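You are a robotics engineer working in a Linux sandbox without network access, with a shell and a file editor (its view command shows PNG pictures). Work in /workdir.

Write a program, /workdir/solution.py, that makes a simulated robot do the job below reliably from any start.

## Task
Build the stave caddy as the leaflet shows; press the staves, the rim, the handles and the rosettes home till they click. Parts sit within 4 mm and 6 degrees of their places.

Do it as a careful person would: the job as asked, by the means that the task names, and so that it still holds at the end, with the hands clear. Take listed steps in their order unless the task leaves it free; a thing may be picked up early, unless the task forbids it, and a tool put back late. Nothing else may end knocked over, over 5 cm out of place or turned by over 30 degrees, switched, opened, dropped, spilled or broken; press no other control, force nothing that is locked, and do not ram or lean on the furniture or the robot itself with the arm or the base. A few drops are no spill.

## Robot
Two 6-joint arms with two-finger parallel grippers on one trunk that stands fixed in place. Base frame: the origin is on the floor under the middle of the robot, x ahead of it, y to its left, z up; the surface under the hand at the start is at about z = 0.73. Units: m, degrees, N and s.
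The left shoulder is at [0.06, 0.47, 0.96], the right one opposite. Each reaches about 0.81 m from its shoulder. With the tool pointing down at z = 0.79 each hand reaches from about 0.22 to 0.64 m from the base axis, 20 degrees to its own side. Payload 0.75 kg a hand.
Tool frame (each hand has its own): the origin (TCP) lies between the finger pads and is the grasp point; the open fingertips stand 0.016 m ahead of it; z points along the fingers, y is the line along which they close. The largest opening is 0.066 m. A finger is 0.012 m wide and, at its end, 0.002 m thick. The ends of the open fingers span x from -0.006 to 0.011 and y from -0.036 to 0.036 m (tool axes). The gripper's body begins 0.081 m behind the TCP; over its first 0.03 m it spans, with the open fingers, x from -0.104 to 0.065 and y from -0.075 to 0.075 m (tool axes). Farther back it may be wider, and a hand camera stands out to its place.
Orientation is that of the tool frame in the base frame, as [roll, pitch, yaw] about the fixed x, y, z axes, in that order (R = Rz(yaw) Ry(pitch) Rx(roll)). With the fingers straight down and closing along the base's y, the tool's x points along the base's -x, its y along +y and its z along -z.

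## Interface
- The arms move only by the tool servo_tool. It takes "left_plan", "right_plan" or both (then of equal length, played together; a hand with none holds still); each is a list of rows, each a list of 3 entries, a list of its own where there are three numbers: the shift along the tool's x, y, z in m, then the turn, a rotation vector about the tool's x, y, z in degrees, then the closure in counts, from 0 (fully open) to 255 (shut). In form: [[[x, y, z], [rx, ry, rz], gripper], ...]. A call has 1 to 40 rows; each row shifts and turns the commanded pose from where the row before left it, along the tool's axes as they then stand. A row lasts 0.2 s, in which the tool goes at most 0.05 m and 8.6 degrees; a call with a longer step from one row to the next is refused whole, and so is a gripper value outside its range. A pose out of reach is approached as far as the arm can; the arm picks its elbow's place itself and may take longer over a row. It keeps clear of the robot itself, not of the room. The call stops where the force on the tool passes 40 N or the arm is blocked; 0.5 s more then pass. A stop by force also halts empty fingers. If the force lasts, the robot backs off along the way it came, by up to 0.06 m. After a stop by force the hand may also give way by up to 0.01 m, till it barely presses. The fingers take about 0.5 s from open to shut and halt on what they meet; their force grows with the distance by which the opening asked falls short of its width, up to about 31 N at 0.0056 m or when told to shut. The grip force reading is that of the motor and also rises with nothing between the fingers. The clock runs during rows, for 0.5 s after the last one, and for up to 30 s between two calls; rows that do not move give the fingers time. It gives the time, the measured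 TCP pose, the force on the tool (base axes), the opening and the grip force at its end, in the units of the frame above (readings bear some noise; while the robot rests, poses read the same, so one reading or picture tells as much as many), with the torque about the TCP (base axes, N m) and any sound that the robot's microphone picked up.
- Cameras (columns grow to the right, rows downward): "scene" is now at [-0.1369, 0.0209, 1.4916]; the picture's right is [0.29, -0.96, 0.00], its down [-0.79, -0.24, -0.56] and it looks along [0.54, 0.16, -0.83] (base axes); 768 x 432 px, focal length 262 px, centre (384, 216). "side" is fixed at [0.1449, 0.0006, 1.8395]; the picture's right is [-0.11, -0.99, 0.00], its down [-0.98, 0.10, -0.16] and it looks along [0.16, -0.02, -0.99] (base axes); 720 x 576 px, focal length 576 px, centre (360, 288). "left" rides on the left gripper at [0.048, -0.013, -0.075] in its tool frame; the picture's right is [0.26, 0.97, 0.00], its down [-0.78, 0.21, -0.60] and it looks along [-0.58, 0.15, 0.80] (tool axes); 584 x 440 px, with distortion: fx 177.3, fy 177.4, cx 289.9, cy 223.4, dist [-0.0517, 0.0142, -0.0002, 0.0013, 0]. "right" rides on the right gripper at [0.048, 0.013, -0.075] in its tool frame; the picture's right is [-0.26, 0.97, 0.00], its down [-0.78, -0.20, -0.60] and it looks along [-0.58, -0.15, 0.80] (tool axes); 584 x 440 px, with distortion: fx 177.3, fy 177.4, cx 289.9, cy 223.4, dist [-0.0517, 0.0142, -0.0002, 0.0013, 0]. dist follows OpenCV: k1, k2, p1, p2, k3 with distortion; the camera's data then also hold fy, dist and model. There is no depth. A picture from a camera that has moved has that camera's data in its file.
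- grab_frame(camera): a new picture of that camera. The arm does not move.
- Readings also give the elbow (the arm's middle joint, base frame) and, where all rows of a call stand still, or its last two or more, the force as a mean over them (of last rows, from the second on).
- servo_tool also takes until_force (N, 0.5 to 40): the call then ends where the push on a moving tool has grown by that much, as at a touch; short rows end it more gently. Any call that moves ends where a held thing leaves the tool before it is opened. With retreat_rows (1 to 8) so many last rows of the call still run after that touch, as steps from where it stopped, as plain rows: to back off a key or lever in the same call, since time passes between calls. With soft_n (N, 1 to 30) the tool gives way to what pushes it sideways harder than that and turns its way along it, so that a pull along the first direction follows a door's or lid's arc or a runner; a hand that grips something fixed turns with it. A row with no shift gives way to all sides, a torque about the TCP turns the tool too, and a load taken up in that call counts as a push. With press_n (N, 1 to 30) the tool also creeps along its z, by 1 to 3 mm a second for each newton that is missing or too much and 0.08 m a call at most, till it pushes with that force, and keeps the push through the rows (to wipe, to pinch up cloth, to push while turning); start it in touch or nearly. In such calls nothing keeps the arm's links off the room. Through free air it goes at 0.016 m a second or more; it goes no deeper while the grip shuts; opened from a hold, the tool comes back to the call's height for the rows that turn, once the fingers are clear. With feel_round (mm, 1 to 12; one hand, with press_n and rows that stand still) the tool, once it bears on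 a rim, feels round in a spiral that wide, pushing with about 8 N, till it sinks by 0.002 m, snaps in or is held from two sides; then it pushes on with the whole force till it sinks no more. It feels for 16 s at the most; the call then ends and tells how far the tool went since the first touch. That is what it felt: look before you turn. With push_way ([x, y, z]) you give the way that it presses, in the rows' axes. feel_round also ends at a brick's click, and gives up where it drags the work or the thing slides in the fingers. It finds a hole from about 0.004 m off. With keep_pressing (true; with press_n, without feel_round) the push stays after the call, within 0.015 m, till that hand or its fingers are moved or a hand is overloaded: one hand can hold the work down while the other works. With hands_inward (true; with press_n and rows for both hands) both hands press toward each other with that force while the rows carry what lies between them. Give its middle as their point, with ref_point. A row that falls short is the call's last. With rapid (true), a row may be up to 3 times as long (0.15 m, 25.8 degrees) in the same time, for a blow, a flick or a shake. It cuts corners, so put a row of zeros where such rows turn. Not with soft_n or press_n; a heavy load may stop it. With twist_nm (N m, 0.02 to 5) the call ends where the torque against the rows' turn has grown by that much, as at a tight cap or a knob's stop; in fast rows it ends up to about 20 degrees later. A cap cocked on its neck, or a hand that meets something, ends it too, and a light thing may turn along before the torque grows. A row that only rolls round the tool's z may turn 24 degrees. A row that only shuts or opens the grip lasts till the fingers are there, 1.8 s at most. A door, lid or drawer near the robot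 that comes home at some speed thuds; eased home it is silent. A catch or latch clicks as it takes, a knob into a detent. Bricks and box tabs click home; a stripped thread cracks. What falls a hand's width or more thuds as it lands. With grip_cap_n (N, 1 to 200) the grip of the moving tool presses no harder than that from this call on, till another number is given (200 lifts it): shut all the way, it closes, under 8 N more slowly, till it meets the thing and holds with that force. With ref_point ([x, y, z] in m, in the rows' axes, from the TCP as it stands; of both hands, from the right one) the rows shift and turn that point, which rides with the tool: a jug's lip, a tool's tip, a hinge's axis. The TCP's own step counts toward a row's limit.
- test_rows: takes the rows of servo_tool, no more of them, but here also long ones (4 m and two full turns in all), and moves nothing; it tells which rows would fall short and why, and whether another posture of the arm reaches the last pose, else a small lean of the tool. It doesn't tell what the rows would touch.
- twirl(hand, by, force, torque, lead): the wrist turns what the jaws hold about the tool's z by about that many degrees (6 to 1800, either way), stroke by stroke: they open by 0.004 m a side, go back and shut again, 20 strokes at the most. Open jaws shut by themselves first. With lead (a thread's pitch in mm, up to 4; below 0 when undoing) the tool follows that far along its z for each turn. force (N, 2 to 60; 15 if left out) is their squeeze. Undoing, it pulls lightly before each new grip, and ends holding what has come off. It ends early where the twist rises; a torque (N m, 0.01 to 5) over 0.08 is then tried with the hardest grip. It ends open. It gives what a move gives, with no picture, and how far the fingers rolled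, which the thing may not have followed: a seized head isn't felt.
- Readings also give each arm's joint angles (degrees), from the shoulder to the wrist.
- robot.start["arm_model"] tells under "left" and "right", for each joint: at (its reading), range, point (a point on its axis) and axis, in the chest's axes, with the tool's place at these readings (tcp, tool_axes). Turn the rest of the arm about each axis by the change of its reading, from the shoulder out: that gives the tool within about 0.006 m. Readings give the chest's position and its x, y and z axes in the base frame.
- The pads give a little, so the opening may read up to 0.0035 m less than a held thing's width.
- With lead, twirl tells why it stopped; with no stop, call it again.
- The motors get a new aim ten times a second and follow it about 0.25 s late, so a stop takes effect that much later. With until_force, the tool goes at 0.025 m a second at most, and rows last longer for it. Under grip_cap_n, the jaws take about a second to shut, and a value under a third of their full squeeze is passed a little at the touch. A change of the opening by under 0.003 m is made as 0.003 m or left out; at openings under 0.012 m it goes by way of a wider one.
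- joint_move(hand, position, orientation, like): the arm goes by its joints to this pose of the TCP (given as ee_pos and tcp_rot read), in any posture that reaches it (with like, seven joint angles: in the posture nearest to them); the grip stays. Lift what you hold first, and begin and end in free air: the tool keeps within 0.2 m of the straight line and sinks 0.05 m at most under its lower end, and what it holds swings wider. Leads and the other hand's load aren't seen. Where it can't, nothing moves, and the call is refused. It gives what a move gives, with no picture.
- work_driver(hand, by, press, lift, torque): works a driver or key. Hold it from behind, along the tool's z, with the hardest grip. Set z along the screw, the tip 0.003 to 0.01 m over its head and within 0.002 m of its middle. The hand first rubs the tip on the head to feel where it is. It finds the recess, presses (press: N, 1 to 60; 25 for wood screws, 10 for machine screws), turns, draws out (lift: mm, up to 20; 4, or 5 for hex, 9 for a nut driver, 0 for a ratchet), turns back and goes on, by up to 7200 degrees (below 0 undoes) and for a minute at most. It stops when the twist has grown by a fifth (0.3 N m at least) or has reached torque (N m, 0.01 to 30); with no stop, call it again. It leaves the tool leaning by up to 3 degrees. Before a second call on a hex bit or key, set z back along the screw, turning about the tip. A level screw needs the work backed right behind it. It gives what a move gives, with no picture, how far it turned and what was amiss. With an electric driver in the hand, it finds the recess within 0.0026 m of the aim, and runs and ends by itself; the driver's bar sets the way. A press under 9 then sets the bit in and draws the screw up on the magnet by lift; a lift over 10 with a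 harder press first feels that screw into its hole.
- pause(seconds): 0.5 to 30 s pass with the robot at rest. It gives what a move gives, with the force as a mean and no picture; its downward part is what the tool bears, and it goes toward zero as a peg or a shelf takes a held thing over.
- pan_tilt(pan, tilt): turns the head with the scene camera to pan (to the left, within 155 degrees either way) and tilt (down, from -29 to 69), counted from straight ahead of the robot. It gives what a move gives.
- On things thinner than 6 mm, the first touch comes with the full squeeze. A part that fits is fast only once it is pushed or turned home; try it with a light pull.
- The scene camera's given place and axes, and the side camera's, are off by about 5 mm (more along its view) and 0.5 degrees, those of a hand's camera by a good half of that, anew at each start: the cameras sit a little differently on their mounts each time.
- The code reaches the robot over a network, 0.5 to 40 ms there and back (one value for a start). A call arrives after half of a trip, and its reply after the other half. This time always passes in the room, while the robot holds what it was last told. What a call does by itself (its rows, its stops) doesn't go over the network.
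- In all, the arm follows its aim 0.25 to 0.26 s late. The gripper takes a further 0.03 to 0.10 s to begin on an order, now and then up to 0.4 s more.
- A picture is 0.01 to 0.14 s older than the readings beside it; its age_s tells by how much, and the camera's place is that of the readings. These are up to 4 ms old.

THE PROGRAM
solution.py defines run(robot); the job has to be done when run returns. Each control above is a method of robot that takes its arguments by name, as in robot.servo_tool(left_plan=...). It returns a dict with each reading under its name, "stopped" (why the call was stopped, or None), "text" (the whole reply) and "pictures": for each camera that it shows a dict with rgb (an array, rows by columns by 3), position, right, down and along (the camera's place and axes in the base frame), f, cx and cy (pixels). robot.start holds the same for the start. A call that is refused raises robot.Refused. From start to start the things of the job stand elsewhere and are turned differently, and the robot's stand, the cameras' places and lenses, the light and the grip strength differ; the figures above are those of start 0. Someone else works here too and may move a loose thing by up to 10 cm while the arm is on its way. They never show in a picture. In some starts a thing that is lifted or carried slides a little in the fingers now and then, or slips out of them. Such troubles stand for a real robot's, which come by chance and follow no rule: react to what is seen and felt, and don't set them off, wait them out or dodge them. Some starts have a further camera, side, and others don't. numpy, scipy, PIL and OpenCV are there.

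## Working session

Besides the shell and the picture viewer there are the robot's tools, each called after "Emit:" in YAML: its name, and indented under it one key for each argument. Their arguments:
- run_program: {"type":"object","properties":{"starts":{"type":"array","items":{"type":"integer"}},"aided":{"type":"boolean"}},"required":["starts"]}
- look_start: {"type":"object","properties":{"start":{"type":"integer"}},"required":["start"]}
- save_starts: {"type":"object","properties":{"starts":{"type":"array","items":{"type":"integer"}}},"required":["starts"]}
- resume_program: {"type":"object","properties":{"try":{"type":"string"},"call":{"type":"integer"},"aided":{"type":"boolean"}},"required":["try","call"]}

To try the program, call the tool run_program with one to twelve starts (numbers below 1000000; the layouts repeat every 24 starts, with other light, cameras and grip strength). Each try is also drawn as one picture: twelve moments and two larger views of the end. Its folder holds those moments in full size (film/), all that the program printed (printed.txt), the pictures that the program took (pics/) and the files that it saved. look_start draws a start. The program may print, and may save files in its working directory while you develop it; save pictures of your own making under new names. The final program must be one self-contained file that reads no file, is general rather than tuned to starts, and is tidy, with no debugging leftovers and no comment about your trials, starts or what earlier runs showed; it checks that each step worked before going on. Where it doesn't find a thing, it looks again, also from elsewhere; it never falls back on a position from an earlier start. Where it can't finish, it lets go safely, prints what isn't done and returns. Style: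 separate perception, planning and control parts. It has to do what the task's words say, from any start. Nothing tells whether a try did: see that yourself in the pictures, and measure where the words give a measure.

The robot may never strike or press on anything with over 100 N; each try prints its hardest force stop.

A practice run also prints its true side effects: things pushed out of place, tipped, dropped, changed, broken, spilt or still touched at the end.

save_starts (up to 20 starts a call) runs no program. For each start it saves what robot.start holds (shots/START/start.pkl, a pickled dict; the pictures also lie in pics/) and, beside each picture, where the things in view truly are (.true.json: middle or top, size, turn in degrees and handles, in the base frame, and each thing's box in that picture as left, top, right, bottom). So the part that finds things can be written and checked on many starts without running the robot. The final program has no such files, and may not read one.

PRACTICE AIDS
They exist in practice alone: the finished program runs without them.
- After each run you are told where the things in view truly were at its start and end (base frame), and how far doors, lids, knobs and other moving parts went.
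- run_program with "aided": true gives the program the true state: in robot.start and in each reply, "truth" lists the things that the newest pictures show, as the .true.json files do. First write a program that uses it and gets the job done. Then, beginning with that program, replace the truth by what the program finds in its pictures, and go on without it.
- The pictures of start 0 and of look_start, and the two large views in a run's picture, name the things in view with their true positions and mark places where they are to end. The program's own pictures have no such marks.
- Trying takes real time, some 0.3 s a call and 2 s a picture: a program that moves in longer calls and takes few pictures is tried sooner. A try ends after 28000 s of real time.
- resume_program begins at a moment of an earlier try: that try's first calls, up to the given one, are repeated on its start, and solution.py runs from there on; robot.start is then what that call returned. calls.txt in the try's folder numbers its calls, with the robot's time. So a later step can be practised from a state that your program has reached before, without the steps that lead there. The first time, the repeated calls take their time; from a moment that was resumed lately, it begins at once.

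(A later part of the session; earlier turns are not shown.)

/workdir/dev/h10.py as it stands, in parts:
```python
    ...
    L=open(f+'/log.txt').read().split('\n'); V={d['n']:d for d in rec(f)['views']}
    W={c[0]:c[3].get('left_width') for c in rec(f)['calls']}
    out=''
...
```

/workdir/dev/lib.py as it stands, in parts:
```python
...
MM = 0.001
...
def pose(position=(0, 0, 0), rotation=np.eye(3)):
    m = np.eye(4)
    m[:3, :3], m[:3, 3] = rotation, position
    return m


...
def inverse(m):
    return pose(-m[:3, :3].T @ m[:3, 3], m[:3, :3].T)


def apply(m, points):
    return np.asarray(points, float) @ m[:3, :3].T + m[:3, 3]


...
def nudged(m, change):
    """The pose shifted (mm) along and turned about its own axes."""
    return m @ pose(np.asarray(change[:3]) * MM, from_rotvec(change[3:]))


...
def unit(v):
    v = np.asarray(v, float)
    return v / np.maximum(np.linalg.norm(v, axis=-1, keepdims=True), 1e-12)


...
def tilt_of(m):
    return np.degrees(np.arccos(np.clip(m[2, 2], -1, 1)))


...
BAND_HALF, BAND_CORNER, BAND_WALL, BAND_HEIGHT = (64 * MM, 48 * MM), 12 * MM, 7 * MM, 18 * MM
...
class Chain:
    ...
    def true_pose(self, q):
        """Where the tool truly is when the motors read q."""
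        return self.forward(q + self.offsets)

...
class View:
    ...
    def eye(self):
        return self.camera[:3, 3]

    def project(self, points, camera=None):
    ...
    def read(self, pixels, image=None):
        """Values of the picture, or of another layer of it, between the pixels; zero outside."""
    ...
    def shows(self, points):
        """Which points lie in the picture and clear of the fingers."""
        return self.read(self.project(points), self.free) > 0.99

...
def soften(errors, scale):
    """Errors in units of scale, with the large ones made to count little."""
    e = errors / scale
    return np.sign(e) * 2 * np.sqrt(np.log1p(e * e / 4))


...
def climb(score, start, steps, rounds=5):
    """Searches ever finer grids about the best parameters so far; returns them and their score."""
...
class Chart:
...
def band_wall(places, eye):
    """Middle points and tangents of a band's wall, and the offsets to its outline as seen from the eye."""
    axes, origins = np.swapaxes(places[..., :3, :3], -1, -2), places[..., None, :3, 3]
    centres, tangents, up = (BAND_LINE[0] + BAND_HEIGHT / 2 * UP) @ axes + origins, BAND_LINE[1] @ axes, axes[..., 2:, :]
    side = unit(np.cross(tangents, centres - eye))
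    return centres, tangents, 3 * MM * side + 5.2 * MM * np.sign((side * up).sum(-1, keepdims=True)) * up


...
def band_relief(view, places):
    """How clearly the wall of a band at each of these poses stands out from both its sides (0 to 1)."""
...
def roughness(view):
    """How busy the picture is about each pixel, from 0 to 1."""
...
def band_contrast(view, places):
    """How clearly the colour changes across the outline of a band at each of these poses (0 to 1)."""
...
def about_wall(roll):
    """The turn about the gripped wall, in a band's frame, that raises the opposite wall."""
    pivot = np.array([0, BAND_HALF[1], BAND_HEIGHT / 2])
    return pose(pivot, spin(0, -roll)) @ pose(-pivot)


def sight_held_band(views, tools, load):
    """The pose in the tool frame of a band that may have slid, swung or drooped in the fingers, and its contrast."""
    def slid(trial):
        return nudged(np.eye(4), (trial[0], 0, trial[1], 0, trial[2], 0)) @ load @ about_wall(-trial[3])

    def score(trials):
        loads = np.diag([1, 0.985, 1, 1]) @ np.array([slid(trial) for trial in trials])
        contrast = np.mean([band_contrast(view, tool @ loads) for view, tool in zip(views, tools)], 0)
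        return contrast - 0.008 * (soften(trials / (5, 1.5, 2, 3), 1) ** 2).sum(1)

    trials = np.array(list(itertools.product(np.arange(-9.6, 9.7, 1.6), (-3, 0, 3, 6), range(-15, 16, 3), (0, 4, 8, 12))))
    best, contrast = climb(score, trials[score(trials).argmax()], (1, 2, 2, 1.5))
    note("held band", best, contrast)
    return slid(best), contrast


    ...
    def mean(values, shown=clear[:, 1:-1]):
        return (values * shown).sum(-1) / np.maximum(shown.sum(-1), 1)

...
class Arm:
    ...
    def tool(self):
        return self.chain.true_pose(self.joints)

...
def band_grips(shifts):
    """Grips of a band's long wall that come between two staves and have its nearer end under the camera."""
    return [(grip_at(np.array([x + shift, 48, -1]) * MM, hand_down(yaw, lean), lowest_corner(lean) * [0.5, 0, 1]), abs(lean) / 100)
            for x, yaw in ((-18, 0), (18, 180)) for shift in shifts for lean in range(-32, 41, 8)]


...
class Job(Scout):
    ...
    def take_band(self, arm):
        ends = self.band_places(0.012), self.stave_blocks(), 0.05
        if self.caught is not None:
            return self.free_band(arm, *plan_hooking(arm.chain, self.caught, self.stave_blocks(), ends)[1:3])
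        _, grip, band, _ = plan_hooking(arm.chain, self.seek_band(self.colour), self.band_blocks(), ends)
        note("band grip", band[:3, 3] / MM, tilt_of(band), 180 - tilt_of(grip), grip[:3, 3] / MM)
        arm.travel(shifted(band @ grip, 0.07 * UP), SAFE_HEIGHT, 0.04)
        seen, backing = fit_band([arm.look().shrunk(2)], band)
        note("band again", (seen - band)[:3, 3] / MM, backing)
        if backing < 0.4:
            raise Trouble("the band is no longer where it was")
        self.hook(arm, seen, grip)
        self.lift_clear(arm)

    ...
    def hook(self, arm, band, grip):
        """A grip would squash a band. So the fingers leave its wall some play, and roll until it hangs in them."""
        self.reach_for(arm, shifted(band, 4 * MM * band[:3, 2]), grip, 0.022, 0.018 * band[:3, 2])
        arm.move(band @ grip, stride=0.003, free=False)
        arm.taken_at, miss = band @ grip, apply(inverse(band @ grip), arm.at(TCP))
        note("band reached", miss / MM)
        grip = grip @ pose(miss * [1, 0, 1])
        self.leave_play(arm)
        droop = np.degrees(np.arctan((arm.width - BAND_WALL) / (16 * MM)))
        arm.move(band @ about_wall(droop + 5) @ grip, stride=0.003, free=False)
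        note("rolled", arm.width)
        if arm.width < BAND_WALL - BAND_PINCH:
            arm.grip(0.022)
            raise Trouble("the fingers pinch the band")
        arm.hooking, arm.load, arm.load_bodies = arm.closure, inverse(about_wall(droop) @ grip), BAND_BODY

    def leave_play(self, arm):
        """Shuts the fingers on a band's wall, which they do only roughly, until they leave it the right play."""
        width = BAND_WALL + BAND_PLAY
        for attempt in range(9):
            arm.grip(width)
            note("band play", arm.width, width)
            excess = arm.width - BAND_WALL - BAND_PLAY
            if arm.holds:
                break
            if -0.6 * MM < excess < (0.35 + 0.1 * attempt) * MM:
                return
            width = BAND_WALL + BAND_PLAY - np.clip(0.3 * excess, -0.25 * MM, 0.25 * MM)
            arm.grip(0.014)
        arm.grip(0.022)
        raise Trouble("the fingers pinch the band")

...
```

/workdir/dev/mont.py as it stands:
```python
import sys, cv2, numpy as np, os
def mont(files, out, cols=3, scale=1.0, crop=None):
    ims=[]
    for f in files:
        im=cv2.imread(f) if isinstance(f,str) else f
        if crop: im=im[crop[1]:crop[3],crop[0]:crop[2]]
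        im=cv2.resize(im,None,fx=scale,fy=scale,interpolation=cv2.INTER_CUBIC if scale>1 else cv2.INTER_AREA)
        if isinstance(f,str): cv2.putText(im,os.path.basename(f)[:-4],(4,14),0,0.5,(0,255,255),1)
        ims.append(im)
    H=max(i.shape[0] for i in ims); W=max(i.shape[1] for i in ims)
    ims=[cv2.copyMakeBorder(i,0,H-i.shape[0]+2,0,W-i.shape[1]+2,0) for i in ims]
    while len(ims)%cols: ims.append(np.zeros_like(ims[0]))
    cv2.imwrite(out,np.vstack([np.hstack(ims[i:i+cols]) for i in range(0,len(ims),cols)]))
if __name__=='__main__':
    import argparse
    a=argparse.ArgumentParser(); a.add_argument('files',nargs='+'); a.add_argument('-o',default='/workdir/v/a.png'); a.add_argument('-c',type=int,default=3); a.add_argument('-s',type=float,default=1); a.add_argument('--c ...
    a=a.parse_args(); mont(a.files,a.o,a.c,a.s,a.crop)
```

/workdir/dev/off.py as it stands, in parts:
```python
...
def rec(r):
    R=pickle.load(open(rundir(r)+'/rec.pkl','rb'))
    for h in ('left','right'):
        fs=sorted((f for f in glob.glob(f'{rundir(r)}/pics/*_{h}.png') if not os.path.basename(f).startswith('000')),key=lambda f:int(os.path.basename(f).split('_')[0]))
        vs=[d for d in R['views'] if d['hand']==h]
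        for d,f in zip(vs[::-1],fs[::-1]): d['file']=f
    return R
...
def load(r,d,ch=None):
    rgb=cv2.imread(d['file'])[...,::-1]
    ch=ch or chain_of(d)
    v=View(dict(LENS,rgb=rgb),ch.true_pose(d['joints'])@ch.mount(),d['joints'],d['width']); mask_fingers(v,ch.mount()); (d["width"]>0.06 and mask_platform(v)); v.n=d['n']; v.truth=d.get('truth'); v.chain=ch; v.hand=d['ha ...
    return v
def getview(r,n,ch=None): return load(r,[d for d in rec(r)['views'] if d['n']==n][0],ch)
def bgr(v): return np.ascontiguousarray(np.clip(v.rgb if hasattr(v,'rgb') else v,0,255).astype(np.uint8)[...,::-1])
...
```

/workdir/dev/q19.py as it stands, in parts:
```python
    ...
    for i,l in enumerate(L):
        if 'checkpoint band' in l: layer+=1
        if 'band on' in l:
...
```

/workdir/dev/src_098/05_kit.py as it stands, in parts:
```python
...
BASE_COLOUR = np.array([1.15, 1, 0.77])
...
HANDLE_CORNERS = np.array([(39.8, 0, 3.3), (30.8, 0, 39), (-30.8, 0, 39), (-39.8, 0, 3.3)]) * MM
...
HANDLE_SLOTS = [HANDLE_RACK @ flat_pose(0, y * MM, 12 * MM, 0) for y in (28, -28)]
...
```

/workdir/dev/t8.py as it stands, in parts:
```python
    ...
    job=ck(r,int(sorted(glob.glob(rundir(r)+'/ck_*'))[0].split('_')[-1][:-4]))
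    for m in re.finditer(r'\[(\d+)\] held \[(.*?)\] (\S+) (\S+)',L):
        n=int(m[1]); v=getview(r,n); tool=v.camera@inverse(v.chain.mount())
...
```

View /workdir/v/a.png

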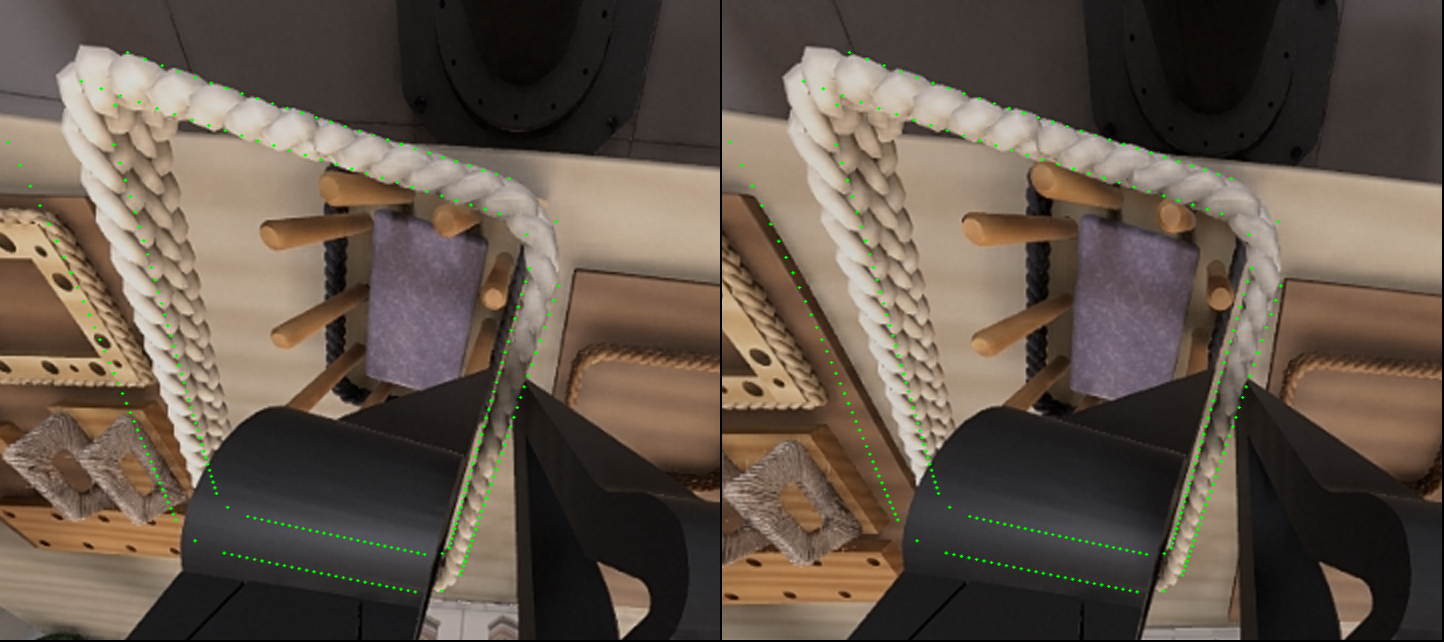

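```bash
cd /workdir/dev; cat > /tmp/b2.py <<'E'
from off import *
import re
# collect held-band cases: views + nominal load
cases=[]
for f in sorted(glob.glob('/workdir/runs/0[7-9]*/log.txt')):
    r=os.path.dirname(f)
    if int(r.split('/')[3][:3])<79 or not os.path.exists(r+'/rec.pkl'): continue
    layer=0;cur=None;gains=None
    num=lambda s:np.array(s.split(),float)
    for l in open(f):
        if 'gains' in l and gains is None: gains=num(re.findall(r'\[(.*?)\]',l)[1])
        if 'checkpoint band' in l: layer+=1
        if '] free ' in l: cur=None
        if 'band grip' in l:
            g=re.findall(r'\[(.*?)\]',l); cur=dict(r=r,layer=layer,gp=num(g[2]),lean=float(l.split(']')[2].split()[1]),ns=[],est=[],gains=gains,res=None)
        if cur is None: continue
        if 'band reached' in l: cur['miss']=num(re.findall(r'\[(.*?)\]',l)[1])
        if 'band play' in l: cur['wn']=int(l[1:l.index(']')])
        if 'held band' in l and len(cur['ns'])<2:
            g=re.findall(r'\[(.*?)\]',l); cur['ns'].append(int(g[0])); cur['est'].append((num(g[1]),float(l.split()[-1])))
            if len(cur['ns'])==1: cases.append(cur)
        if 'TRUTH' in l and 'lying' not in l and cur['res'] is None: cur['res']=l.split()[3]
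        if 'TROUBLE' in l and cur['res'] is None: cur['res']=l.split('TROUBLE')[1].strip()[:28]
for c in cases:
    C={x[0]:x for x in rec(c['r'])['calls']}
    w=C[c['wn']][3]['left_width']; c['w']=w
    grip=min((g for g,_ in band_grips((0,-4,4))),key=lambda g:np.linalg.norm(g[:3,3]/MM-c['gp'])+abs(180-tilt_of(g)-c['lean']))
    grip=grip@pose(c['miss']*MM*[1,0,1]); droop=np.degrees(np.arctan((w-BAND_WALL)/(16*MM)))
    c['load']=inverse(about_wall(droop)@grip); c['wv']=[d['width'] for d in rec(c['r'])['views'] if d['n'] in c['ns']]
pickle.dump(cases,open('/tmp/held.pkl','wb')); print(len(cases))
for c in cases:
    if c['res']!='True' or c['layer']==1: print(c['r'][-12:],c['layer'],c['ns'],'w %.1f'%(c['w']/MM),np.array(c['wv'])/MM,c['est'][-1][0],c['est'][-1][1],c['res'])
E
./py /tmp/b2.py; cat /tmp/g.out
```

```text
212
079_start120 0 [449] w 7.8 [7.5] [-5.5  -0.21  1.61  4.6 ] 0.439 the band does not hang right
079_start120 1 [528, 530] w 7.2 [7.2 7.2] [-0.64  0.29  0.79  1.5 ] 0.711 True
079_start121 1 [603, 605] w 7.7 [6.9 6.9] [ 1.64 -0.79 -1.61 -0.18] 0.651 True
079_start122 1 [450, 452] w 7.4 [7.1 7.1] [-0.   -0.39 -0.42  1.03] 0.693 True
079_start123 0 [436] w 7.8 [7.4] [-7.39 -0.21 -2.98  0.15] 0.444 the band does not hang right
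079_start123 1 [492] w 7.8 [7.4] [-7.3   0.   -1.21 -0.73] 0.483 the band does not hang right
079_start123 1 [519, 521] w 7.0 [7. 7.] [-0.1  -0.58 -0.9   2.19] 0.655 True
079_start124 1 [466, 468] w 7.0 [7. 7.] [-0.34 -0.63  0.69  4.  ] 0.665 True
079_start125 1 [413, 415] w 7.3 [7.1 7.1] [-0.24  0.29  1.48  1.5 ] 0.69 True
079_start126 1 [471] w 7.7 [8.3] [-4.56  0.69 -0.48 10.5 ] 0.355 the band does not hang right
079_start126 1 [523, 525] w 7.2 [6.8 6.8] [-0.96  0.29  0.31  2.86] 0.645 True
079_start126 3 [578] w 7.6 [7.6] [-2.14 -0.63 -0.77 -3.13] 0.415 the band does not hang right
079_start127 1 [470] w 7.8 [7.8] [-1.9   0.   -0.98 -1.2 ] 0.419 the band does not hang right
079_start127 1 [495, 497] w 7.8 [7.8 7.8] [ 0.51 -0.37 -0.1   3.08] 0.565 True
079_start128 1 [479, 481] w 7.7 [7.5 7.5] [-0.   -0.77  0.71  0.58] 0.715 True
079_start129 1 [499, 501] w 7.4 [7.4 7.4] [ 0.21 -0.21  0.81  0.82] 0.659 True
079_start129 2 [531] w 8.0 [8.] [-6.4   0.69  0.69  8.  ] 0.417 the band does not hang right
079_start130 1 [482, 484] w 7.0 [7. 7.] [-0.75 -0.14  0.4   2.9 ] 0.659 True
079_start131 1 [548] w 7.8 [6.7] [9.6  0.39 0.6  2.7 ] 0.511 the band does not hang right
079_start131 1 [607, 609] w 7.0 [6.8 6.8] [ 0.36  0.   -1.15  4.  ] 0.672 True
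087_start145 1 [608, 610] w 7.9 [7. 7.] [ 0.9  -0.58 -1.1  -1.13] 0.636 True
087_start239 1 [508, 510] w 7.3 [7.1 7.1] [-0.34 -1.09  0.69  1.56] 0.61 True
087_start243 1 [468, 470] w 7.4 [7.4 7.4] [-0.   -0.1   1.19  0.77] 0.704 True
087_start243 2 [499] w 8.1 [6.8] [-3.99 -0.71  0.1   1.35] 0.481 the band does not hang right
087_start243 2 [524] w 7.7 [8.1] [-3.65 -0.48  0.69  0.83] 0.46 the band does not hang right
087_start259 0 [477] w 7.6 [7.3] [-6.3   4.52 -0.21 -1.14] 0.333 the band does not hang right
087_start259 1 [558, 560] w 7.3 [7.3 7.3] [-0.   -0.23 -0.71  2.28] 0.673 True
087_start259 2 [599, 601] w 8.0 [8.2 8.2] [2.5  0.29 0.71 2.04] 0.752 the base is no longer where 
087_start263 1 [486, 488] w 7.3 [7. 7.] [ 0.25 -1.   -0.5   2.5 ] 0.551 True
087_start264 1 [454, 456] w 7.6 [7.4 7.4] [-0.6   0.23  0.42  1.05] 0.691 True
087_start276 1 [485, 487] w 7.3 [7.3 7.3] [-0.    0.29  0.69  2.04] 0.562 True
087_start280 1 [589, 591] w 7.0 [6.8 6.8] [-1.5   0.5   0.77  4.  ] 0.657 True
087_start280 3 [652] w 7.8 [7.3] [-3.26 -0.48  0.23  1.81] 0.441 the band does not hang right
087_start299 1 [559, 561] w 7.0 [7. 7.] [-0.  0.  0.  4.] 0.613 True
87_start5002 1 [552] w 7.6 [7.2] [-6.79 -0.21  0.   -1.35] 0.387 the band does not hang right
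87_start5002 1 [581] w 8.0 [8.] [-6.64 -0.42  0.42 -0.82] 0.396 the band does not hang right
87_start5002 1 [608, 610] w 7.2 [6.8 6.8] [-0.    0.29 -1.19  1.5 ] 0.648 True
096_start215 1 [408, 410] w 7.8 [7.8 7.8] [ 0.6  -0.77  0.23  3.55] 0.577 True
096_start217 1 [610] w 7.8 [8.1] [-2.2   0.   -1.71  6.5 ] 0.466 the band does not hang right
096_start217 1 [635, 637] w 7.4 [7.4 7.4] [ 0.94 -0.71  0.29  0.54] 0.723 True
096_start223 1 [494, 496] w 7.4 [7.7 7.7] [0.46 0.69 0.29 2.5 ] 0.65 True
096_start235 1 [512, 514] w 7.4 [7.4 7.4] [0.61 0.08 1.77 1.05] 0.638 True
096_start249 1 [486, 488] w 7.2 [6.9 6.9] [-0.   -0.08 -1.23  2.03] 0.612 True
096_start250 1 [508, 510] w 7.7 [7.7 7.7] [-0.25  0.19  0.98  2.35] 0.65 True
096_start256 1 [490] w 7.7 [7.3] [-6.79 -0.21 -0.75 -0.58] 0.439 the band does not hang right
096_start256 1 [543] w 7.7 [7.7] [-6.55  0.29 -0.63 -0.22] 0.452 the band does not hang right
096_start256 1 [570] w 7.7 [7.7] [-6.55  0.48  0.69 -0.51] 0.434 the band does not hang right
096_start256 1 [595, 597] w 7.7 [8. 8.] [0.21 0.21 0.27 3.01] 0.633 True
096_start274 1 [517, 519] w 7.3 [6.9 6.9] [-0.24  0.29  0.48  1.5 ] 0.711 True
096_start284 1 [437, 439] w 7.0 [6.8 6.8] [0.34 0.   1.33 4.  ] 0.621 True
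096_start284 2 [466] w 7.8 [8.3] [-6.4  -0.79  5.19 -1.5 ] 0.492 the band does not hang right
096_start298 0 [442] w 7.5 [7.5] [-7.4   0.    1.71 -1.5 ] 0.366 the band does not hang right
096_start298 1 [502, 504] w 7.2 [6.9 6.9] [-0.39 -0.37  0.77  3.08] 0.661 True
096_start299 0 [484] w 7.7 [8.] [-1.7  -0.41 -1.11  0.31] 0.429 the band does not hang right
096_start299 1 [603] w 7.4 [7.7] [9.6  0.6  0.42 2.23] 0.499 the band does not hang right
096_start299 1 [633, 635] w 7.7 [7.7 7.7] [-0.   -0.08 -0.48  2.5 ] 0.635 True
096_start305 1 [597, 599] w 7.8 [8. 8.] [ 1.6   0.61 -0.6   2.35] 0.588 True
098_start315 1 [538, 540] w 7.0 [6.8 6.8] [ 1.14 -0.08  0.57  2.86] 0.637 True
098_start315 2 [627] w 8.0 [7.6] [-5.4   0.   -0.81  0.36] 0.45 the band does not hang right
098_start324 1 [459] w 7.8 [8.1] [-5.91  0.15  1.02 -3.8 ] 0.446 the band does not hang right
098_start324 1 [492, 494] w 7.0 [6.8 6.8] [ 0.34 -0.5  -1.59  2.95] 0.626 True
098_start325 1 [490, 492] w 7.4 [7.4 7.4] [-0.24  0.09  1.59  0.77] 0.635 True
098_start326 1 [510, 512] w 7.3 [7. 7.] [-0.79 -0.92  1.38  1.5 ] 0.614 True
098_start327 0 [422] w 7.7 [7.7] [ 2.65 -0.06  2.1   3.69] 0.458 the band does not hang right
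098_start327 1 [482, 484] w 7.0 [7. 7.] [0.51 0.38 1.77 2.95] 0.632 True
098_start328 1 [446, 448] w 7.3 [7.2 7.2] [0.25 0.08 1.19 1.5 ] 0.666 True
098_start329 1 [553, 555] w 7.5 [7.5 7.5] [ 0.6  -0.52  1.19  1.45] 0.584 True
098_start330 1 [458, 460] w 7.0 [6.7 6.7] [ 1.63 -0.1   1.59  3.27] 0.626 True
098_start331 0 [441] w 8.0 [7.6] [ 2.74  1.11  1.4  -0.83] 0.394 the band does not hang right
098_start331 1 [501] w 8.0 [7.6] [-4.16  0.69 -0.69  6.95] 0.388 the band does not hang right
098_start331 1 [526, 528] w 7.6 [7.6 7.6] [-0.    0.12  0.48  0.73] 0.687 True
098_start331 3 [585] w 8.0 [8.] [-3.5   0.   -0.5   0.69] 0.387 the band does not hang right
098_start331 3 [610] w 7.6 [8.] [-0.87 -0.41  3.85 -4.16] 0.419 the band does not hang right
098_start332 1 [486, 488] w 7.9 [8.3 8.3] [ 1.    0.23  0.02 -0.69] 0.584 False
098_start333 1 [443, 445] w 7.4 [7.4 7.4] [ 0.79 -0.21  1.02  1.5 ] 0.623 True
098_start334 1 [448, 450] w 7.3 [7. 7.] [-0.   -0.69 -0.9   1.65] 0.581 True
098_start334 2 [477] w 7.7 [7.7] [-4.9  -0.48 -0.9   2.86] 0.352 the band does not hang right
```

```bash
cd /workdir/dev; cat > /tmp/b3.py <<'E'
from off import *
cases=pickle.load(open('/tmp/held.pkl','rb'))
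def rough(view,places):
    centres,tangents,offsets=band_wall(places,view.eye)
    pixels=view.project(centres+np.multiply.outer([-0.6,0,0.6],offsets))
    shown=view.read(pixels,view.free)>0.99
    return (view.read(pixels,roughness(view))*shown).sum((0,-1))/np.maximum(shown.sum((0,-1)),1)
ims=[]
for c in cases:
    if not(c['res']=='False' or (c['layer']==1 and c['est'][-1][1]<0.6)): continue
    views=[getview(c['r'],n) for n in c['ns']]
    for v in views: v.rgb=np.minimum(v.rgb*np.float32(c['gains'] if c['gains'] is not None else 1),255)
    tools=[v.chain.true_pose(v.joints) for v in views]; load=c['load']
    slid=lambda t: nudged(np.eye(4), (t[0], 0, t[1], 0, t[2], 0)) @ load @ about_wall(-t[3])
    ds=np.arange(-3,40,3); out=[]
    for d in ds:
        tr=np.array(list(itertools.product((-1.6,0,1.6),(-3,-1.5,0,1.5,3),(-3,0,3),[d])))
        L=np.diag([1,.985,1,1])@np.array([slid(t) for t in tr])
        s=np.mean([band_contrast(v,t@L) for v,t in zip(views,tools)],0); k=s.argmax()
        out.append((s[k],np.mean([rough(v,t@L[k:k+1]) for v,t in zip(views,tools)]),np.mean([band_relief(v,t@L[k:k+1]) for v,t in zip(views,tools)])))
    out=(np.array(out).T*100).round().astype(int)
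    print(c['r'][-12:],c['ns'],c['res'][:8]); print(out)
    if c['res']!='True' and len(ims)<8: ims.append(bgr(views[0])[:330,:440])
mont(ims,'/workdir/v/a.png',4)
E
./py /tmp/b3.py | tr -d '[]' | cut -c1-70; cat /tmp/g.out
```

```text
079_start123 492 the band
40 39 39 39 41 42 41 42 44 43 45 49 51 51 52
 37 37 36 35 37 37 41 41 44 43 48 48 48 52 54
 26 31 29 28 32 31 30 36 36 37 45 48 48 49 53
079_start126 471 the band
34 34 33 33 37 39 43 46 46 45 45 50 51 52 47
 37 36 38 40 41 42 41 42 42 42 41 39 43 43 47
 32 31 33 34 35 40 43 44 46 45 47 54 54 50 50
079_start127 470 the band
43 43 42 40 37 36 35 33 37 36 36 45 51 51 51
 41 40 38 37 34 32 30 30 30 32 37 40 41 44 49
 37 39 39 32 30 25 26 27 28 28 37 48 51 51 48
079_start127 495, 497 True
50 53 56 50 44 43 47 40 42 45 46 48 47 48 51
 40 41 45 47 40 30 29 32 33 34 36 38 41 43 39
 45 53 51 55 36 38 41 34 35 41 41 43 48 51 53
079_start131 548 the band
51 50 51 51 53 51 51 51 52 53 52 55 55 55 53
 41 41 40 41 41 40 40 39 39 41 41 41 43 44 46
 29 33 33 38 38 37 38 42 40 41 42 44 44 46 47
087_start263 486, 488 True
56 53 56 48 45 45 48 37 40 45 45 46 46 49 50
 30 27 33 34 29 21 20 20 23 23 23 28 30 33 33
 34 33 39 41 30 40 39 37 37 40 39 43 46 41 41
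087_start276 485, 487 True
53 56 57 51 45 45 47 43 40 44 46 48 45 52 48
 39 41 43 44 39 30 29 32 33 35 38 39 43 44 45
 48 47 49 49 34 37 39 32 33 40 41 43 43 47 51
87_start5002 552 the band
34 33 34 33 32 33 37 42 45 45 47 47 52 50 51
 34 31 34 33 33 39 40 42 43 43 44 44 44 47 49
 25 25 27 27 29 36 37 42 47 45 48 48 51 48 50
87_start5002 581 the band
35 33 33 33 33 34 39 42 43 45 45 47 50 48 50
 36 35 34 36 38 39 40 42 42 42 43 42 43 45 47
 29 30 28 27 35 36 38 44 46 47 48 46 49 51 50
096_start215 408, 410 True
58 57 58 55 50 49 51 44 44 47 48 49 51 49 51
 38 36 40 42 39 34 29 30 31 32 33 36 37 39 39
 47 45 48 49 42 38 40 39 33 37 40 41 44 47 44
096_start217 610 the band
50 46 49 49 48 49 52 54 52 50 52 53 55 54 52
 40 43 43 44 44 45 46 45 46 45 41 42 43 49 51
 44 43 42 38 43 46 46 48 47 44 51 50 51 53 51
096_start256 490 the band
39 39 37 36 36 36 36 40 43 40 42 52 55 51 49
 38 38 39 36 36 35 35 32 35 36 39 43 42 51 51
 27 27 33 29 28 27 34 32 30 29 38 47 46 45 43
096_start256 543 the band
40 40 39 36 36 37 35 40 43 42 42 49 54 51 49
 33 37 37 38 35 29 33 34 33 35 39 43 43 46 50
 26 31 30 30 26 26 33 37 31 31 36 48 46 44 43
096_start256 570 the band
39 39 38 36 35 36 35 40 42 42 42 49 53 50 50
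 36 37 39 39 37 30 34 34 34 36 39 43 43 46 50
 29 32 34 31 28 26 33 37 31 30 36 48 46 44 43
096_start299 603 the band
45 46 47 46 46 45 44 46 47 40 42 47 47 47 49
 39 40 40 41 40 41 38 37 37 38 40 39 38 38 47
 26 26 31 30 33 34 39 43 42 42 39 44 47 46 52
096_start305 597, 599 True
56 56 59 55 45 43 46 40 39 42 45 48 50 50 53
 43 50 52 51 46 37 37 36 37 39 41 54 44 60 59
 42 47 51 50 39 41 44 38 39 42 46 43 49 46 49
098_start324 459 the band
43 36 35 33 34 28 29 32 36 37 37 42 46 46 45
 31 34 27 31 26 30 31 30 30 32 33 34 35 38 42
 24 26 20 23 24 22 29 27 29 28 29 36 35 37 40
098_start329 553, 555 True
58 56 57 53 48 52 55 44 47 50 49 50 53 56 50
 40 41 45 46 42 33 33 34 34 35 40 42 44 46 45
 40 40 47 46 33 39 40 36 41 43 44 47 49 52 51
098_start331 501 the band
40 37 37 40 40 40 41 44 44 46 47 48 51 51 51
 39 42 40 43 41 42 44 44 43 44 43 41 43 46 48
 34 34 34 38 37 35 43 47 48 52 47 46 48 55 57
098_start332 486, 488 False
56 56 58 59 57 49 49 52 44 45 47 50 50 47 50
 47 49 50 51 51 47 37 38 38 41 43 46 47 51 52
 52 45 48 52 54 40 45 49 45 40 43 45 46 48 50
098_start334 448, 450 True
53 56 58 52 46 49 49 42 47 46 44 46 49 52 48
 48 49 50 52 49 44 44 43 42 42 44 47 47 48 50
 38 49 48 55 44 52 52 46 46 49 44 49 50 53 52
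```

View /workdir/v/a.png

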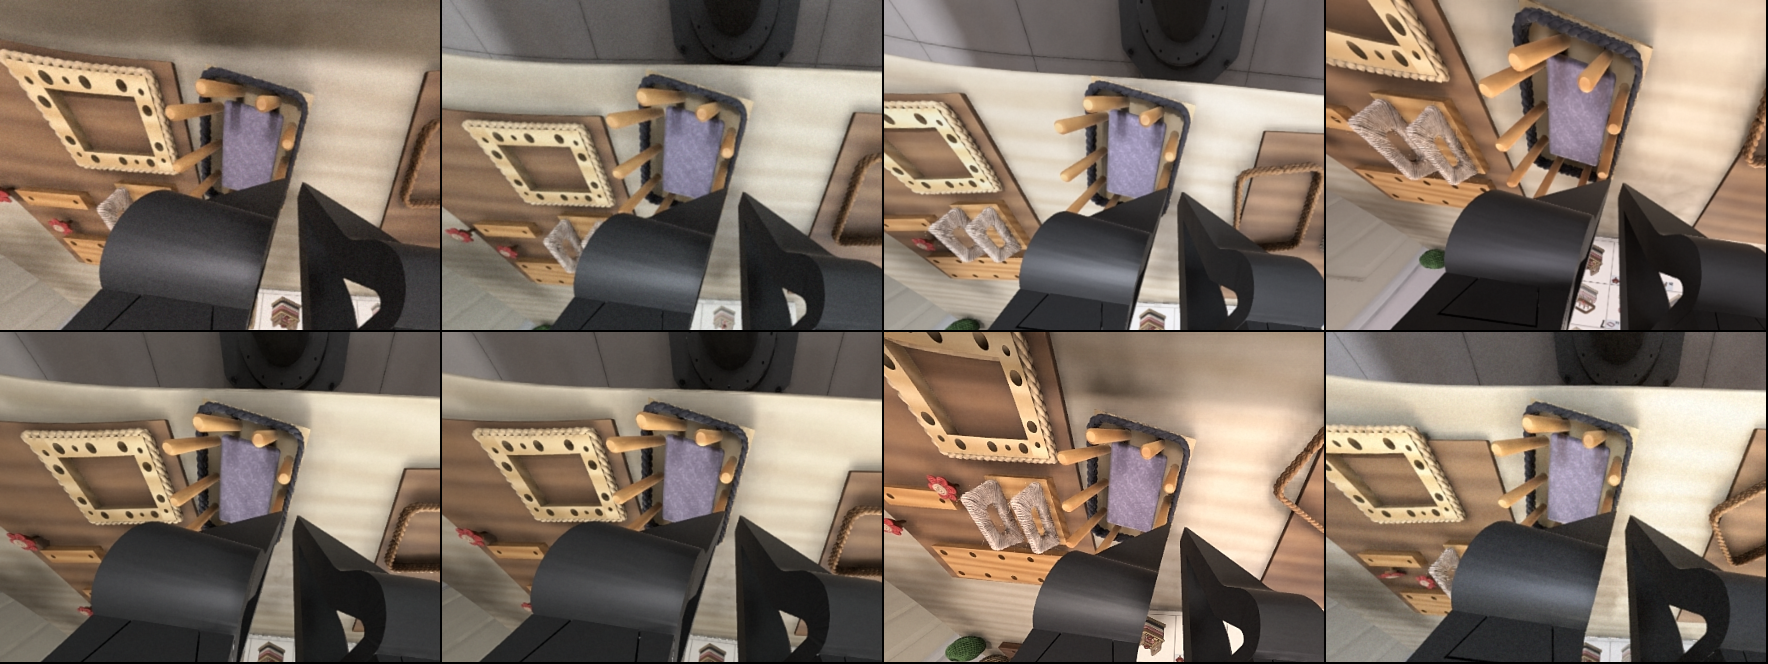

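```bash
cd /workdir/dev; cat > /tmp/b4.py <<'E'
from off import *
cases=pickle.load(open('/tmp/held.pkl','rb'))
def plait(view,places):
    if "light" not in view.cache: view.cache["light"] = np.log(view.rgb.mean(2) + 25)
    centres,tangents,offsets=band_wall(places,view.eye)
    across = 1.5 * MM * unit(np.cross(tangents, np.cross(offsets, tangents)))
    pixels = view.project(centres + np.multiply.outer([1, -1], [offsets - across, offsets + across]))
    light, shown = view.read(pixels, view.cache["light"]), (view.read(pixels, view.free) > 0.99).all(1)
    ripple=np.abs(light-ndimage.uniform_filter1d(light,3,axis=-1,mode='wrap'))
    ripple=ripple/(ripple+0.03)
    return ((ripple[:,0]-ripple[:,1])*shown).sum((0,-1))/np.maximum(shown.sum((0, -1)), 0.6 * shown.shape[-1])
if __name__=='__main__':
  k2=0
  for c in cases:
    if not(c['res']=='False' or (c['layer']==1 and c['est'][-1][1]<0.615)): continue
    if c['res'].startswith('the'):
        k2+=1
        if k2>4: continue
    views=[getview(c['r'],n) for n in c['ns']]
    for v in views: v.rgb=np.minimum(v.rgb*np.float32(c['gains'] if c['gains'] is not None else 1),255)
    tools=[v.chain.true_pose(v.joints) for v in views]; load=c['load']
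    slid=lambda t: nudged(np.eye(4), (t[0], 0, t[1], 0, t[2], 0)) @ load @ about_wall(-t[3])
    ds=np.arange(-4,17,2); out=[]
    for d in ds:
        tr=np.array(list(itertools.product((-1.6,0,1.6),(-1,0,1),(-1.5,0,1.5),[d])))
        L=np.diag([1,.985,1,1])@np.array([slid(t) for t in tr])
        s=np.mean([band_contrast(v,t@L) for v,t in zip(views,tools)],0); p=np.mean([plait(v,t@L) for v,t in zip(views,tools)],0)
        out.append((s.max(),p.max(),(s+p).max()))
    out=(np.array(out).T*100).round().astype(int)
    print(c['r'][-12:],c['ns'],c['res'][:8],*out)
E
./py /tmp/b4.py; cat /tmp/g.out
```

```text
079_start123 [492] the band [39 39 40 39 37 39 38 41 41 40 41] [0 5 3 0 0 3 4 2 2 1 5] [40 43 41 38 35 38 41 40 41 39 42]
079_start126 [471] the band [34 33 33 32 33 32 33 35 35 37 40] [5 4 6 7 5 6 7 8 7 7 9] [36 36 35 38 35 37 38 43 40 44 45]
079_start127 [470] the band [41 42 41 41 40 38 36 33 34 33 31] [9 8 6 6 9 5 7 6 5 4 5] [49 48 46 45 45 40 40 38 35 35 33]
079_start127 [495, 497] True [49 51 50 56 55 49 44 44 43 47 45] [ 7 14 13 16 31 20 11 13  9  7  5] [57 64 63 68 84 69 55 55 51 50 47]
079_start131 [548] the band [51 51 48 51 47 50 53 50 50 51 51] [8 5 7 6 5 6 7 4 7 7 8] [56 53 51 53 49 51 57 54 57 56 56]
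087_start239 [508, 510] True [58 52 60 61 55 48 44 44 48 48 39] [16 14 20 23 31 13  8  8  5 -1  7] [73 64 76 76 85 61 51 52 52 43 43]
087_start263 [486, 488] True [56 53 51 55 48 44 42 40 42 47 39] [ 6  8  8 12 22 10  2  6  4 -5  6] [51 47 52 61 67 44 37 41 38 32 34]
087_start276 [485, 487] True [52 48 53 56 53 49 45 41 43 47 40] [11 14 14 10 31 11  8  5  3 -4  5] [62 62 67 66 83 60 53 46 44 40 43]
087_start299 [559, 561] True [57 56 54 54 62 57 54 49 47 51 54] [10 14 13 13 10 19 10 10 11 11  5] [67 68 67 62 67 73 57 59 58 57 55]
096_start215 [408, 410] True [56 57 54 56 59 53 50 49 50 52 52] [ 4  5  7 10 23 16 10 11  9  7 11] [56 60 59 64 70 69 56 54 55 47 44]
096_start249 [486, 488] True [54 54 57 62 56 52 48 45 45 50 45] [10 10 16 10 29 15 13 14  9  5 10] [63 60 63 59 76 60 55 56 51 51 53]
096_start305 [597, 599] True [56 54 50 59 56 50 45 43 41 46 44] [16 18 16 24 29 17 12 10  9 10  9] [70 70 64 77 82 65 54 49 46 50 42]
098_start326 [510, 512] True [55 52 58 59 55 51 47 48 51 50 44] [18 15 14 17 25  9  7  7 10  3  8] [70 66 69 69 79 59 52 54 58 51 51]
098_start329 [553, 555] True [58 54 56 56 55 46 48 49 50 55 47] [10 11 14 17 29 10  9  7  7 -1  9] [66 63 66 72 85 56 56 54 55 49 50]
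098_start332 [486, 488] False [55 55 54 52 56 56 56 48 46 44 47] [ 6 14 13 16 19 22 22 14 13 10 11] [60 65 62 61 67 72 73 57 54 53 52]
098_start334 [448, 450] True [54 50 57 59 54 47 44 45 47 48 42] [18 14 16 23 24 12  8 11 11  9 12] [70 62 64 70 72 54 47 53 56 50 48]

real	0m58.840s
user	0m56.436s
sys	0m1.533s
```

```bash
cd /workdir/dev; cat > /tmp/b5.py <<'E'
from off import *
import sys; sys.path.insert(0,'/tmp')
from b4 import plait
cases=pickle.load(open('/tmp/held.pkl','rb'))
def fit(views,tools,load,w,mid):
    slid=lambda t: nudged(np.eye(4), (t[0], 0, t[1], 0, t[2], 0)) @ load @ about_wall(-t[3])
    def score(trials):
        loads = np.diag([1, 0.985, 1, 1]) @ np.array([slid(trial) for trial in trials])
        contrast = np.mean([band_contrast(view, tool @ loads)+w*plait(view,tool@loads) for view, tool in zip(views, tools)], 0)
        return contrast - 0.008 * (soften((trials-(0,0,0,mid)) / (5, 1.5, 2, 3), 1) ** 2).sum(1)
    trials = np.array(list(itertools.product(np.arange(-3.2, 3.3, 1.6), (0,), range(-3, 4, 3), (0, 2,4,6, 8, 10,12))))
    return climb(score, trials[score(trials).argmax()], (1, 2, 2, 1.5))
res=[]
for c in cases:
    views=[getview(c['r'],n) for n in c['ns']]
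    for v in views: v.rgb=np.minimum(v.rgb*np.float32(c['gains'] if c['gains'] is not None else 1),255)
    tools=[v.chain.true_pose(v.joints) for v in views]
    a,sa=fit(views,tools,c['load'],0,0); b,sb=fit(views,tools,c['load'],0.5,2)
    res.append((c['layer'],c['res'].startswith('the band'),*a,sa,*b,sb,c['wv'][0]/MM-c['w']/MM))
    if c['res']=='False' or (not res[-1][1] and np.abs(a-b).max()>2.5): print(c['r'][-12:],c['layer'],c['ns'],c['res'][:8],a,round(sa,2),b,round(sb,2))
res=np.array(res)
for k in range(4):
    m=res[(res[:,0]==k)&(res[:,1]==0)]; e=res[(res[:,0]==k)&(res[:,1]==1)]
    print(k,'old',m[:,2:6].mean(0),m[:,2:6].std(0),'%.2f/%.2f'%(m[:,6].min(),e[:,6].max()),'new',m[:,7:11].mean(0),m[:,7:11].std(0),'%.2f/%.2f'%(m[:,11].min(),e[:,11].max()))
E
time ./py /tmp/b5.py
```

```text
079_start121 0 [557, 559] True [-0.79 -0.81 -0.5  -0.51] 0.76 [-0.49 -4.09 -0.62  1.56] 0.86
079_start125 2 [443, 445] True [0.25 0.   1.81 3.4 ] 0.75 [ 0.75 -0.15 -1.29  3.37] 0.82
079_start127 3 [562, 564] True [1.6  0.48 0.21 4.22] 0.73 [ 1.94  0.   -2.48  4.65] 0.78
079_start130 2 [506, 508] True [ 0.24 -0.31 -1.17  1.27] 0.79 [0.55 0.38 1.6  2.77] 0.85
079_start131 1 [607, 609] True [ 0.36  0.   -1.15  4.  ] 0.67 [ 1.6   0.06 -5.98  3.94] 0.7
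087_start145 0 [512, 514] True [ 0.   -0.21  0.81 -1.35] 0.8 [-0.24 -3.21  1.5   0.69] 0.88
087_start280 0 [547, 549] True [-0.25  0.29  0.    2.83] 0.8 [-0.25 -2.48  1.08  4.36] 0.87
087_start299 2 [652, 654] True [0.6 0.  0.4 2. ] 0.75 [ 1.6   0.69 -2.31  1.49] 0.82
87_start5002 1 [608, 610] True [ 0.    0.   -0.98  1.78] 0.65 [ 1.   -0.98 -4.38  2.77] 0.66
096_start223 2 [523, 525] True [-0.6   0.   -0.92  2.  ] 0.78 [-0.59  0.33  3.07  3.23] 0.88
096_start284 1 [437, 439] True [ 0.34 -0.48  1.33  4.  ] 0.62 [0.  0.6 4.4 4.5] 0.7
096_start305 0 [553, 555] True [ 0.21  0.   -0.21  2.51] 0.8 [ 0.   -3.19  0.    4.4 ] 0.89
098_start326 0 [463, 465] True [-0.24 -0.21 -0.6   1.23] 0.79 [ 0.24 -3.55  1.15  3.42] 0.88
098_start326 1 [510, 512] True [-0.79 -0.92  1.38  1.5 ] 0.61 [ 0.   -0.77 -5.    1.08] 0.65
098_start326 2 [537, 539] True [-0.99 -0.42  1.   -1.19] 0.77 [-0.6  -3.07  0.52  1.56] 0.86
098_start329 1 [553, 555] True [0.6  0.15 1.11 0.9 ] 0.59 [ 0.79 -0.59  0.31  3.7 ] 0.71
098_start331 0 [466, 468] True [ 0.1  -0.48 -0.21  0.68] 0.68 [-0.21 -0.5   2.48  1.5 ] 0.7
098_start332 1 [486, 488] False [ 1.    0.23  0.02 -0.69] 0.58 [ 0.55 -0.15  1.9   7.1 ] 0.69
098_start333 0 [415, 417] True [-0.64 -0.21 -0.81  1.28] 0.8 [-0.9  -0.5   2.23  2.15] 0.87
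0 old [-0.13  0.08 -0.1   1.93] [0.78 0.37 0.57 1.25] 0.66/0.46 new [-0.16 -0.98  0.23  2.78] [0.89 1.07 1.1  1.21] 0.69/0.49
1 old [ 0.15 -0.11  0.28  2.03] [0.58 0.37 0.81 1.2 ] 0.53/0.51 new [ 0.41 -0.07  0.1   3.31] [0.74 0.99 1.98 1.41] 0.57/0.52
2 old [-0.02 -0.08  0.15  2.31] [0.85 0.47 1.09 1.78] 0.73/0.48 new [ 0.17 -0.52  0.36  3.44] [0.93 0.79 1.53 1.74] 0.75/0.50
3 old [-0.01  0.18  0.15  2.58] [0.65 0.28 0.36 1.11] 0.62/0.44 new [ 0.2  -0.24  0.11  3.2 ] [0.72 0.75 0.89 1.23] 0.66/0.46
real	1m30.376s
user	1m28.895s
sys	0m1.320s
```

```bash
cd /workdir/dev; grep -n BASE_COLOUR src/05_kit.py; cat > /tmp/g2.py <<'E'
from off import *
import re
B=pickle.load(open('/tmp/basecols.pkl','rb')); rows=pickle.load(open('/tmp/hrows.pkl','rb'))
raw={}
for r,n,rgb,cam,free,rack,k in rows:
    if k or r in raw: continue
    v=getview(r,n)
    top=np.vstack([apply(rack@s,np.linspace(*HANDLE_CORNERS[1:3],24)) for s in HANDLE_SLOTS]); c=v.read(v.project(top[v.shows(top)]))
    raw[r]=np.median(c/c[:,1:2],0)
def gains(c,cut,prior,clip=0.12,power=1):
    t=list((c/np.maximum(c[:,1:2],1))[c.max(1)<cut])+[BASE_COLOUR]*prior
    return np.clip((BASE_COLOUR/np.median(t,0))**power,1-clip,1+clip)
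H=np.array(list(raw.values()))
def report(name,G):
    X=np.log(H*G); print(name,'std r,b',X.std(0)[::2].round(3)*100,'b/r range',np.exp(X[:,2]-X[:,0]).min().round(2),np.exp(X[:,2]-X[:,0]).max().round(2),'mag std',(X[:,0]+X[:,2]).std().round(3))
report('none',1)
for cut in (248,240,230,215):
  for prior in (50,300):
    for p in (1,0.7): report((cut,prior,p),np.array([gains(B[r,'right'],cut,prior,power=p) for r in raw]))
for r in raw:
    c=B[r,'right']; g=gains(c,248,50); x=raw[r]*g
    if abs(x[2]/x[0]-0.8)>0.055: print(r[-12:],len(c),np.percentile(c[:,0],[10,50,90]).round(),np.median(c,0).round(),g,'raw %.2f -> %.2f'%(raw[r][2]/raw[r][0],x[2]/x[0]))
E
./py /tmp/g2.py
```

```text
24:BASE_COLOUR = np.array([1.15, 1, 0.77])
none std r,b [4.3 4. ] b/r range 0.66 0.97 mag std 0.036
(248, 50, 1) std r,b [3.3 2.5] b/r range 0.64 0.88 mag std 0.018
(248, 50, 0.7) std r,b [2.7 2.1] b/r range 0.68 0.87 mag std 0.02
(248, 300, 1) std r,b [2.8 2.1] b/r range 0.65 0.88 mag std 0.022
(248, 300, 0.7) std r,b [2.6 2.2] b/r range 0.69 0.88 mag std 0.023
(240, 50, 1) std r,b [3.3 2.6] b/r range 0.64 0.9 mag std 0.023
(240, 50, 0.7) std r,b [2.9 2.3] b/r range 0.68 0.89 mag std 0.023
(240, 300, 1) std r,b [3.  2.4] b/r range 0.66 0.9 mag std 0.024
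(240, 300, 0.7) std r,b [2.8 2.4] b/r range 0.69 0.92 mag std 0.025
(230, 50, 1) std r,b [3.3 2.5] b/r range 0.66 0.91 mag std 0.024
(230, 50, 0.7) std r,b [2.9 2.2] b/r range 0.69 0.91 mag std 0.024
(230, 300, 1) std r,b [3.  2.5] b/r range 0.69 0.97 mag std 0.026
(230, 300, 0.7) std r,b [2.9 2.7] b/r range 0.72 0.97 mag std 0.027
(215, 50, 1) std r,b [2.7 2.4] b/r range 0.75 0.92 mag std 0.027
(215, 50, 0.7) std r,b [2.7 2.3] b/r range 0.76 0.92 mag std 0.026
(215, 300, 1) std r,b [3.1 2.9] b/r range 0.72 0.97 mag std 0.029
(215, 300, 0.7) std r,b [3.1 3. ] b/r range 0.72 0.97 mag std 0.03
079_start127 2352 [235. 254. 255.] [254. 245. 202.] [0.99 1.   0.99] raw 0.88 -> 0.87
087_start145 2058 [245. 254. 255.] [254. 246. 215.] [1.06 1.   0.95] raw 0.81 -> 0.72
096_start217 2058 [223. 233. 244.] [233. 216. 177.] [1.06 1.   0.94] raw 0.82 -> 0.73
096_start223 2352 [208. 255. 255.] [255. 251. 192.] [0.97 1.   1.06] raw 0.81 -> 0.88
096_start256 2352 [253. 255. 255.] [255. 254. 204.] [0.96 1.   1.01] raw 0.82 -> 0.87
098_start324 2352 [188. 207. 224.] [207. 176. 126.] [0.97 1.   1.08] raw 0.79 -> 0.87
098_start329 2352 [208. 224. 247.] [224. 216. 188.] [1.12 1.   0.91] raw 0.79 -> 0.64
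```

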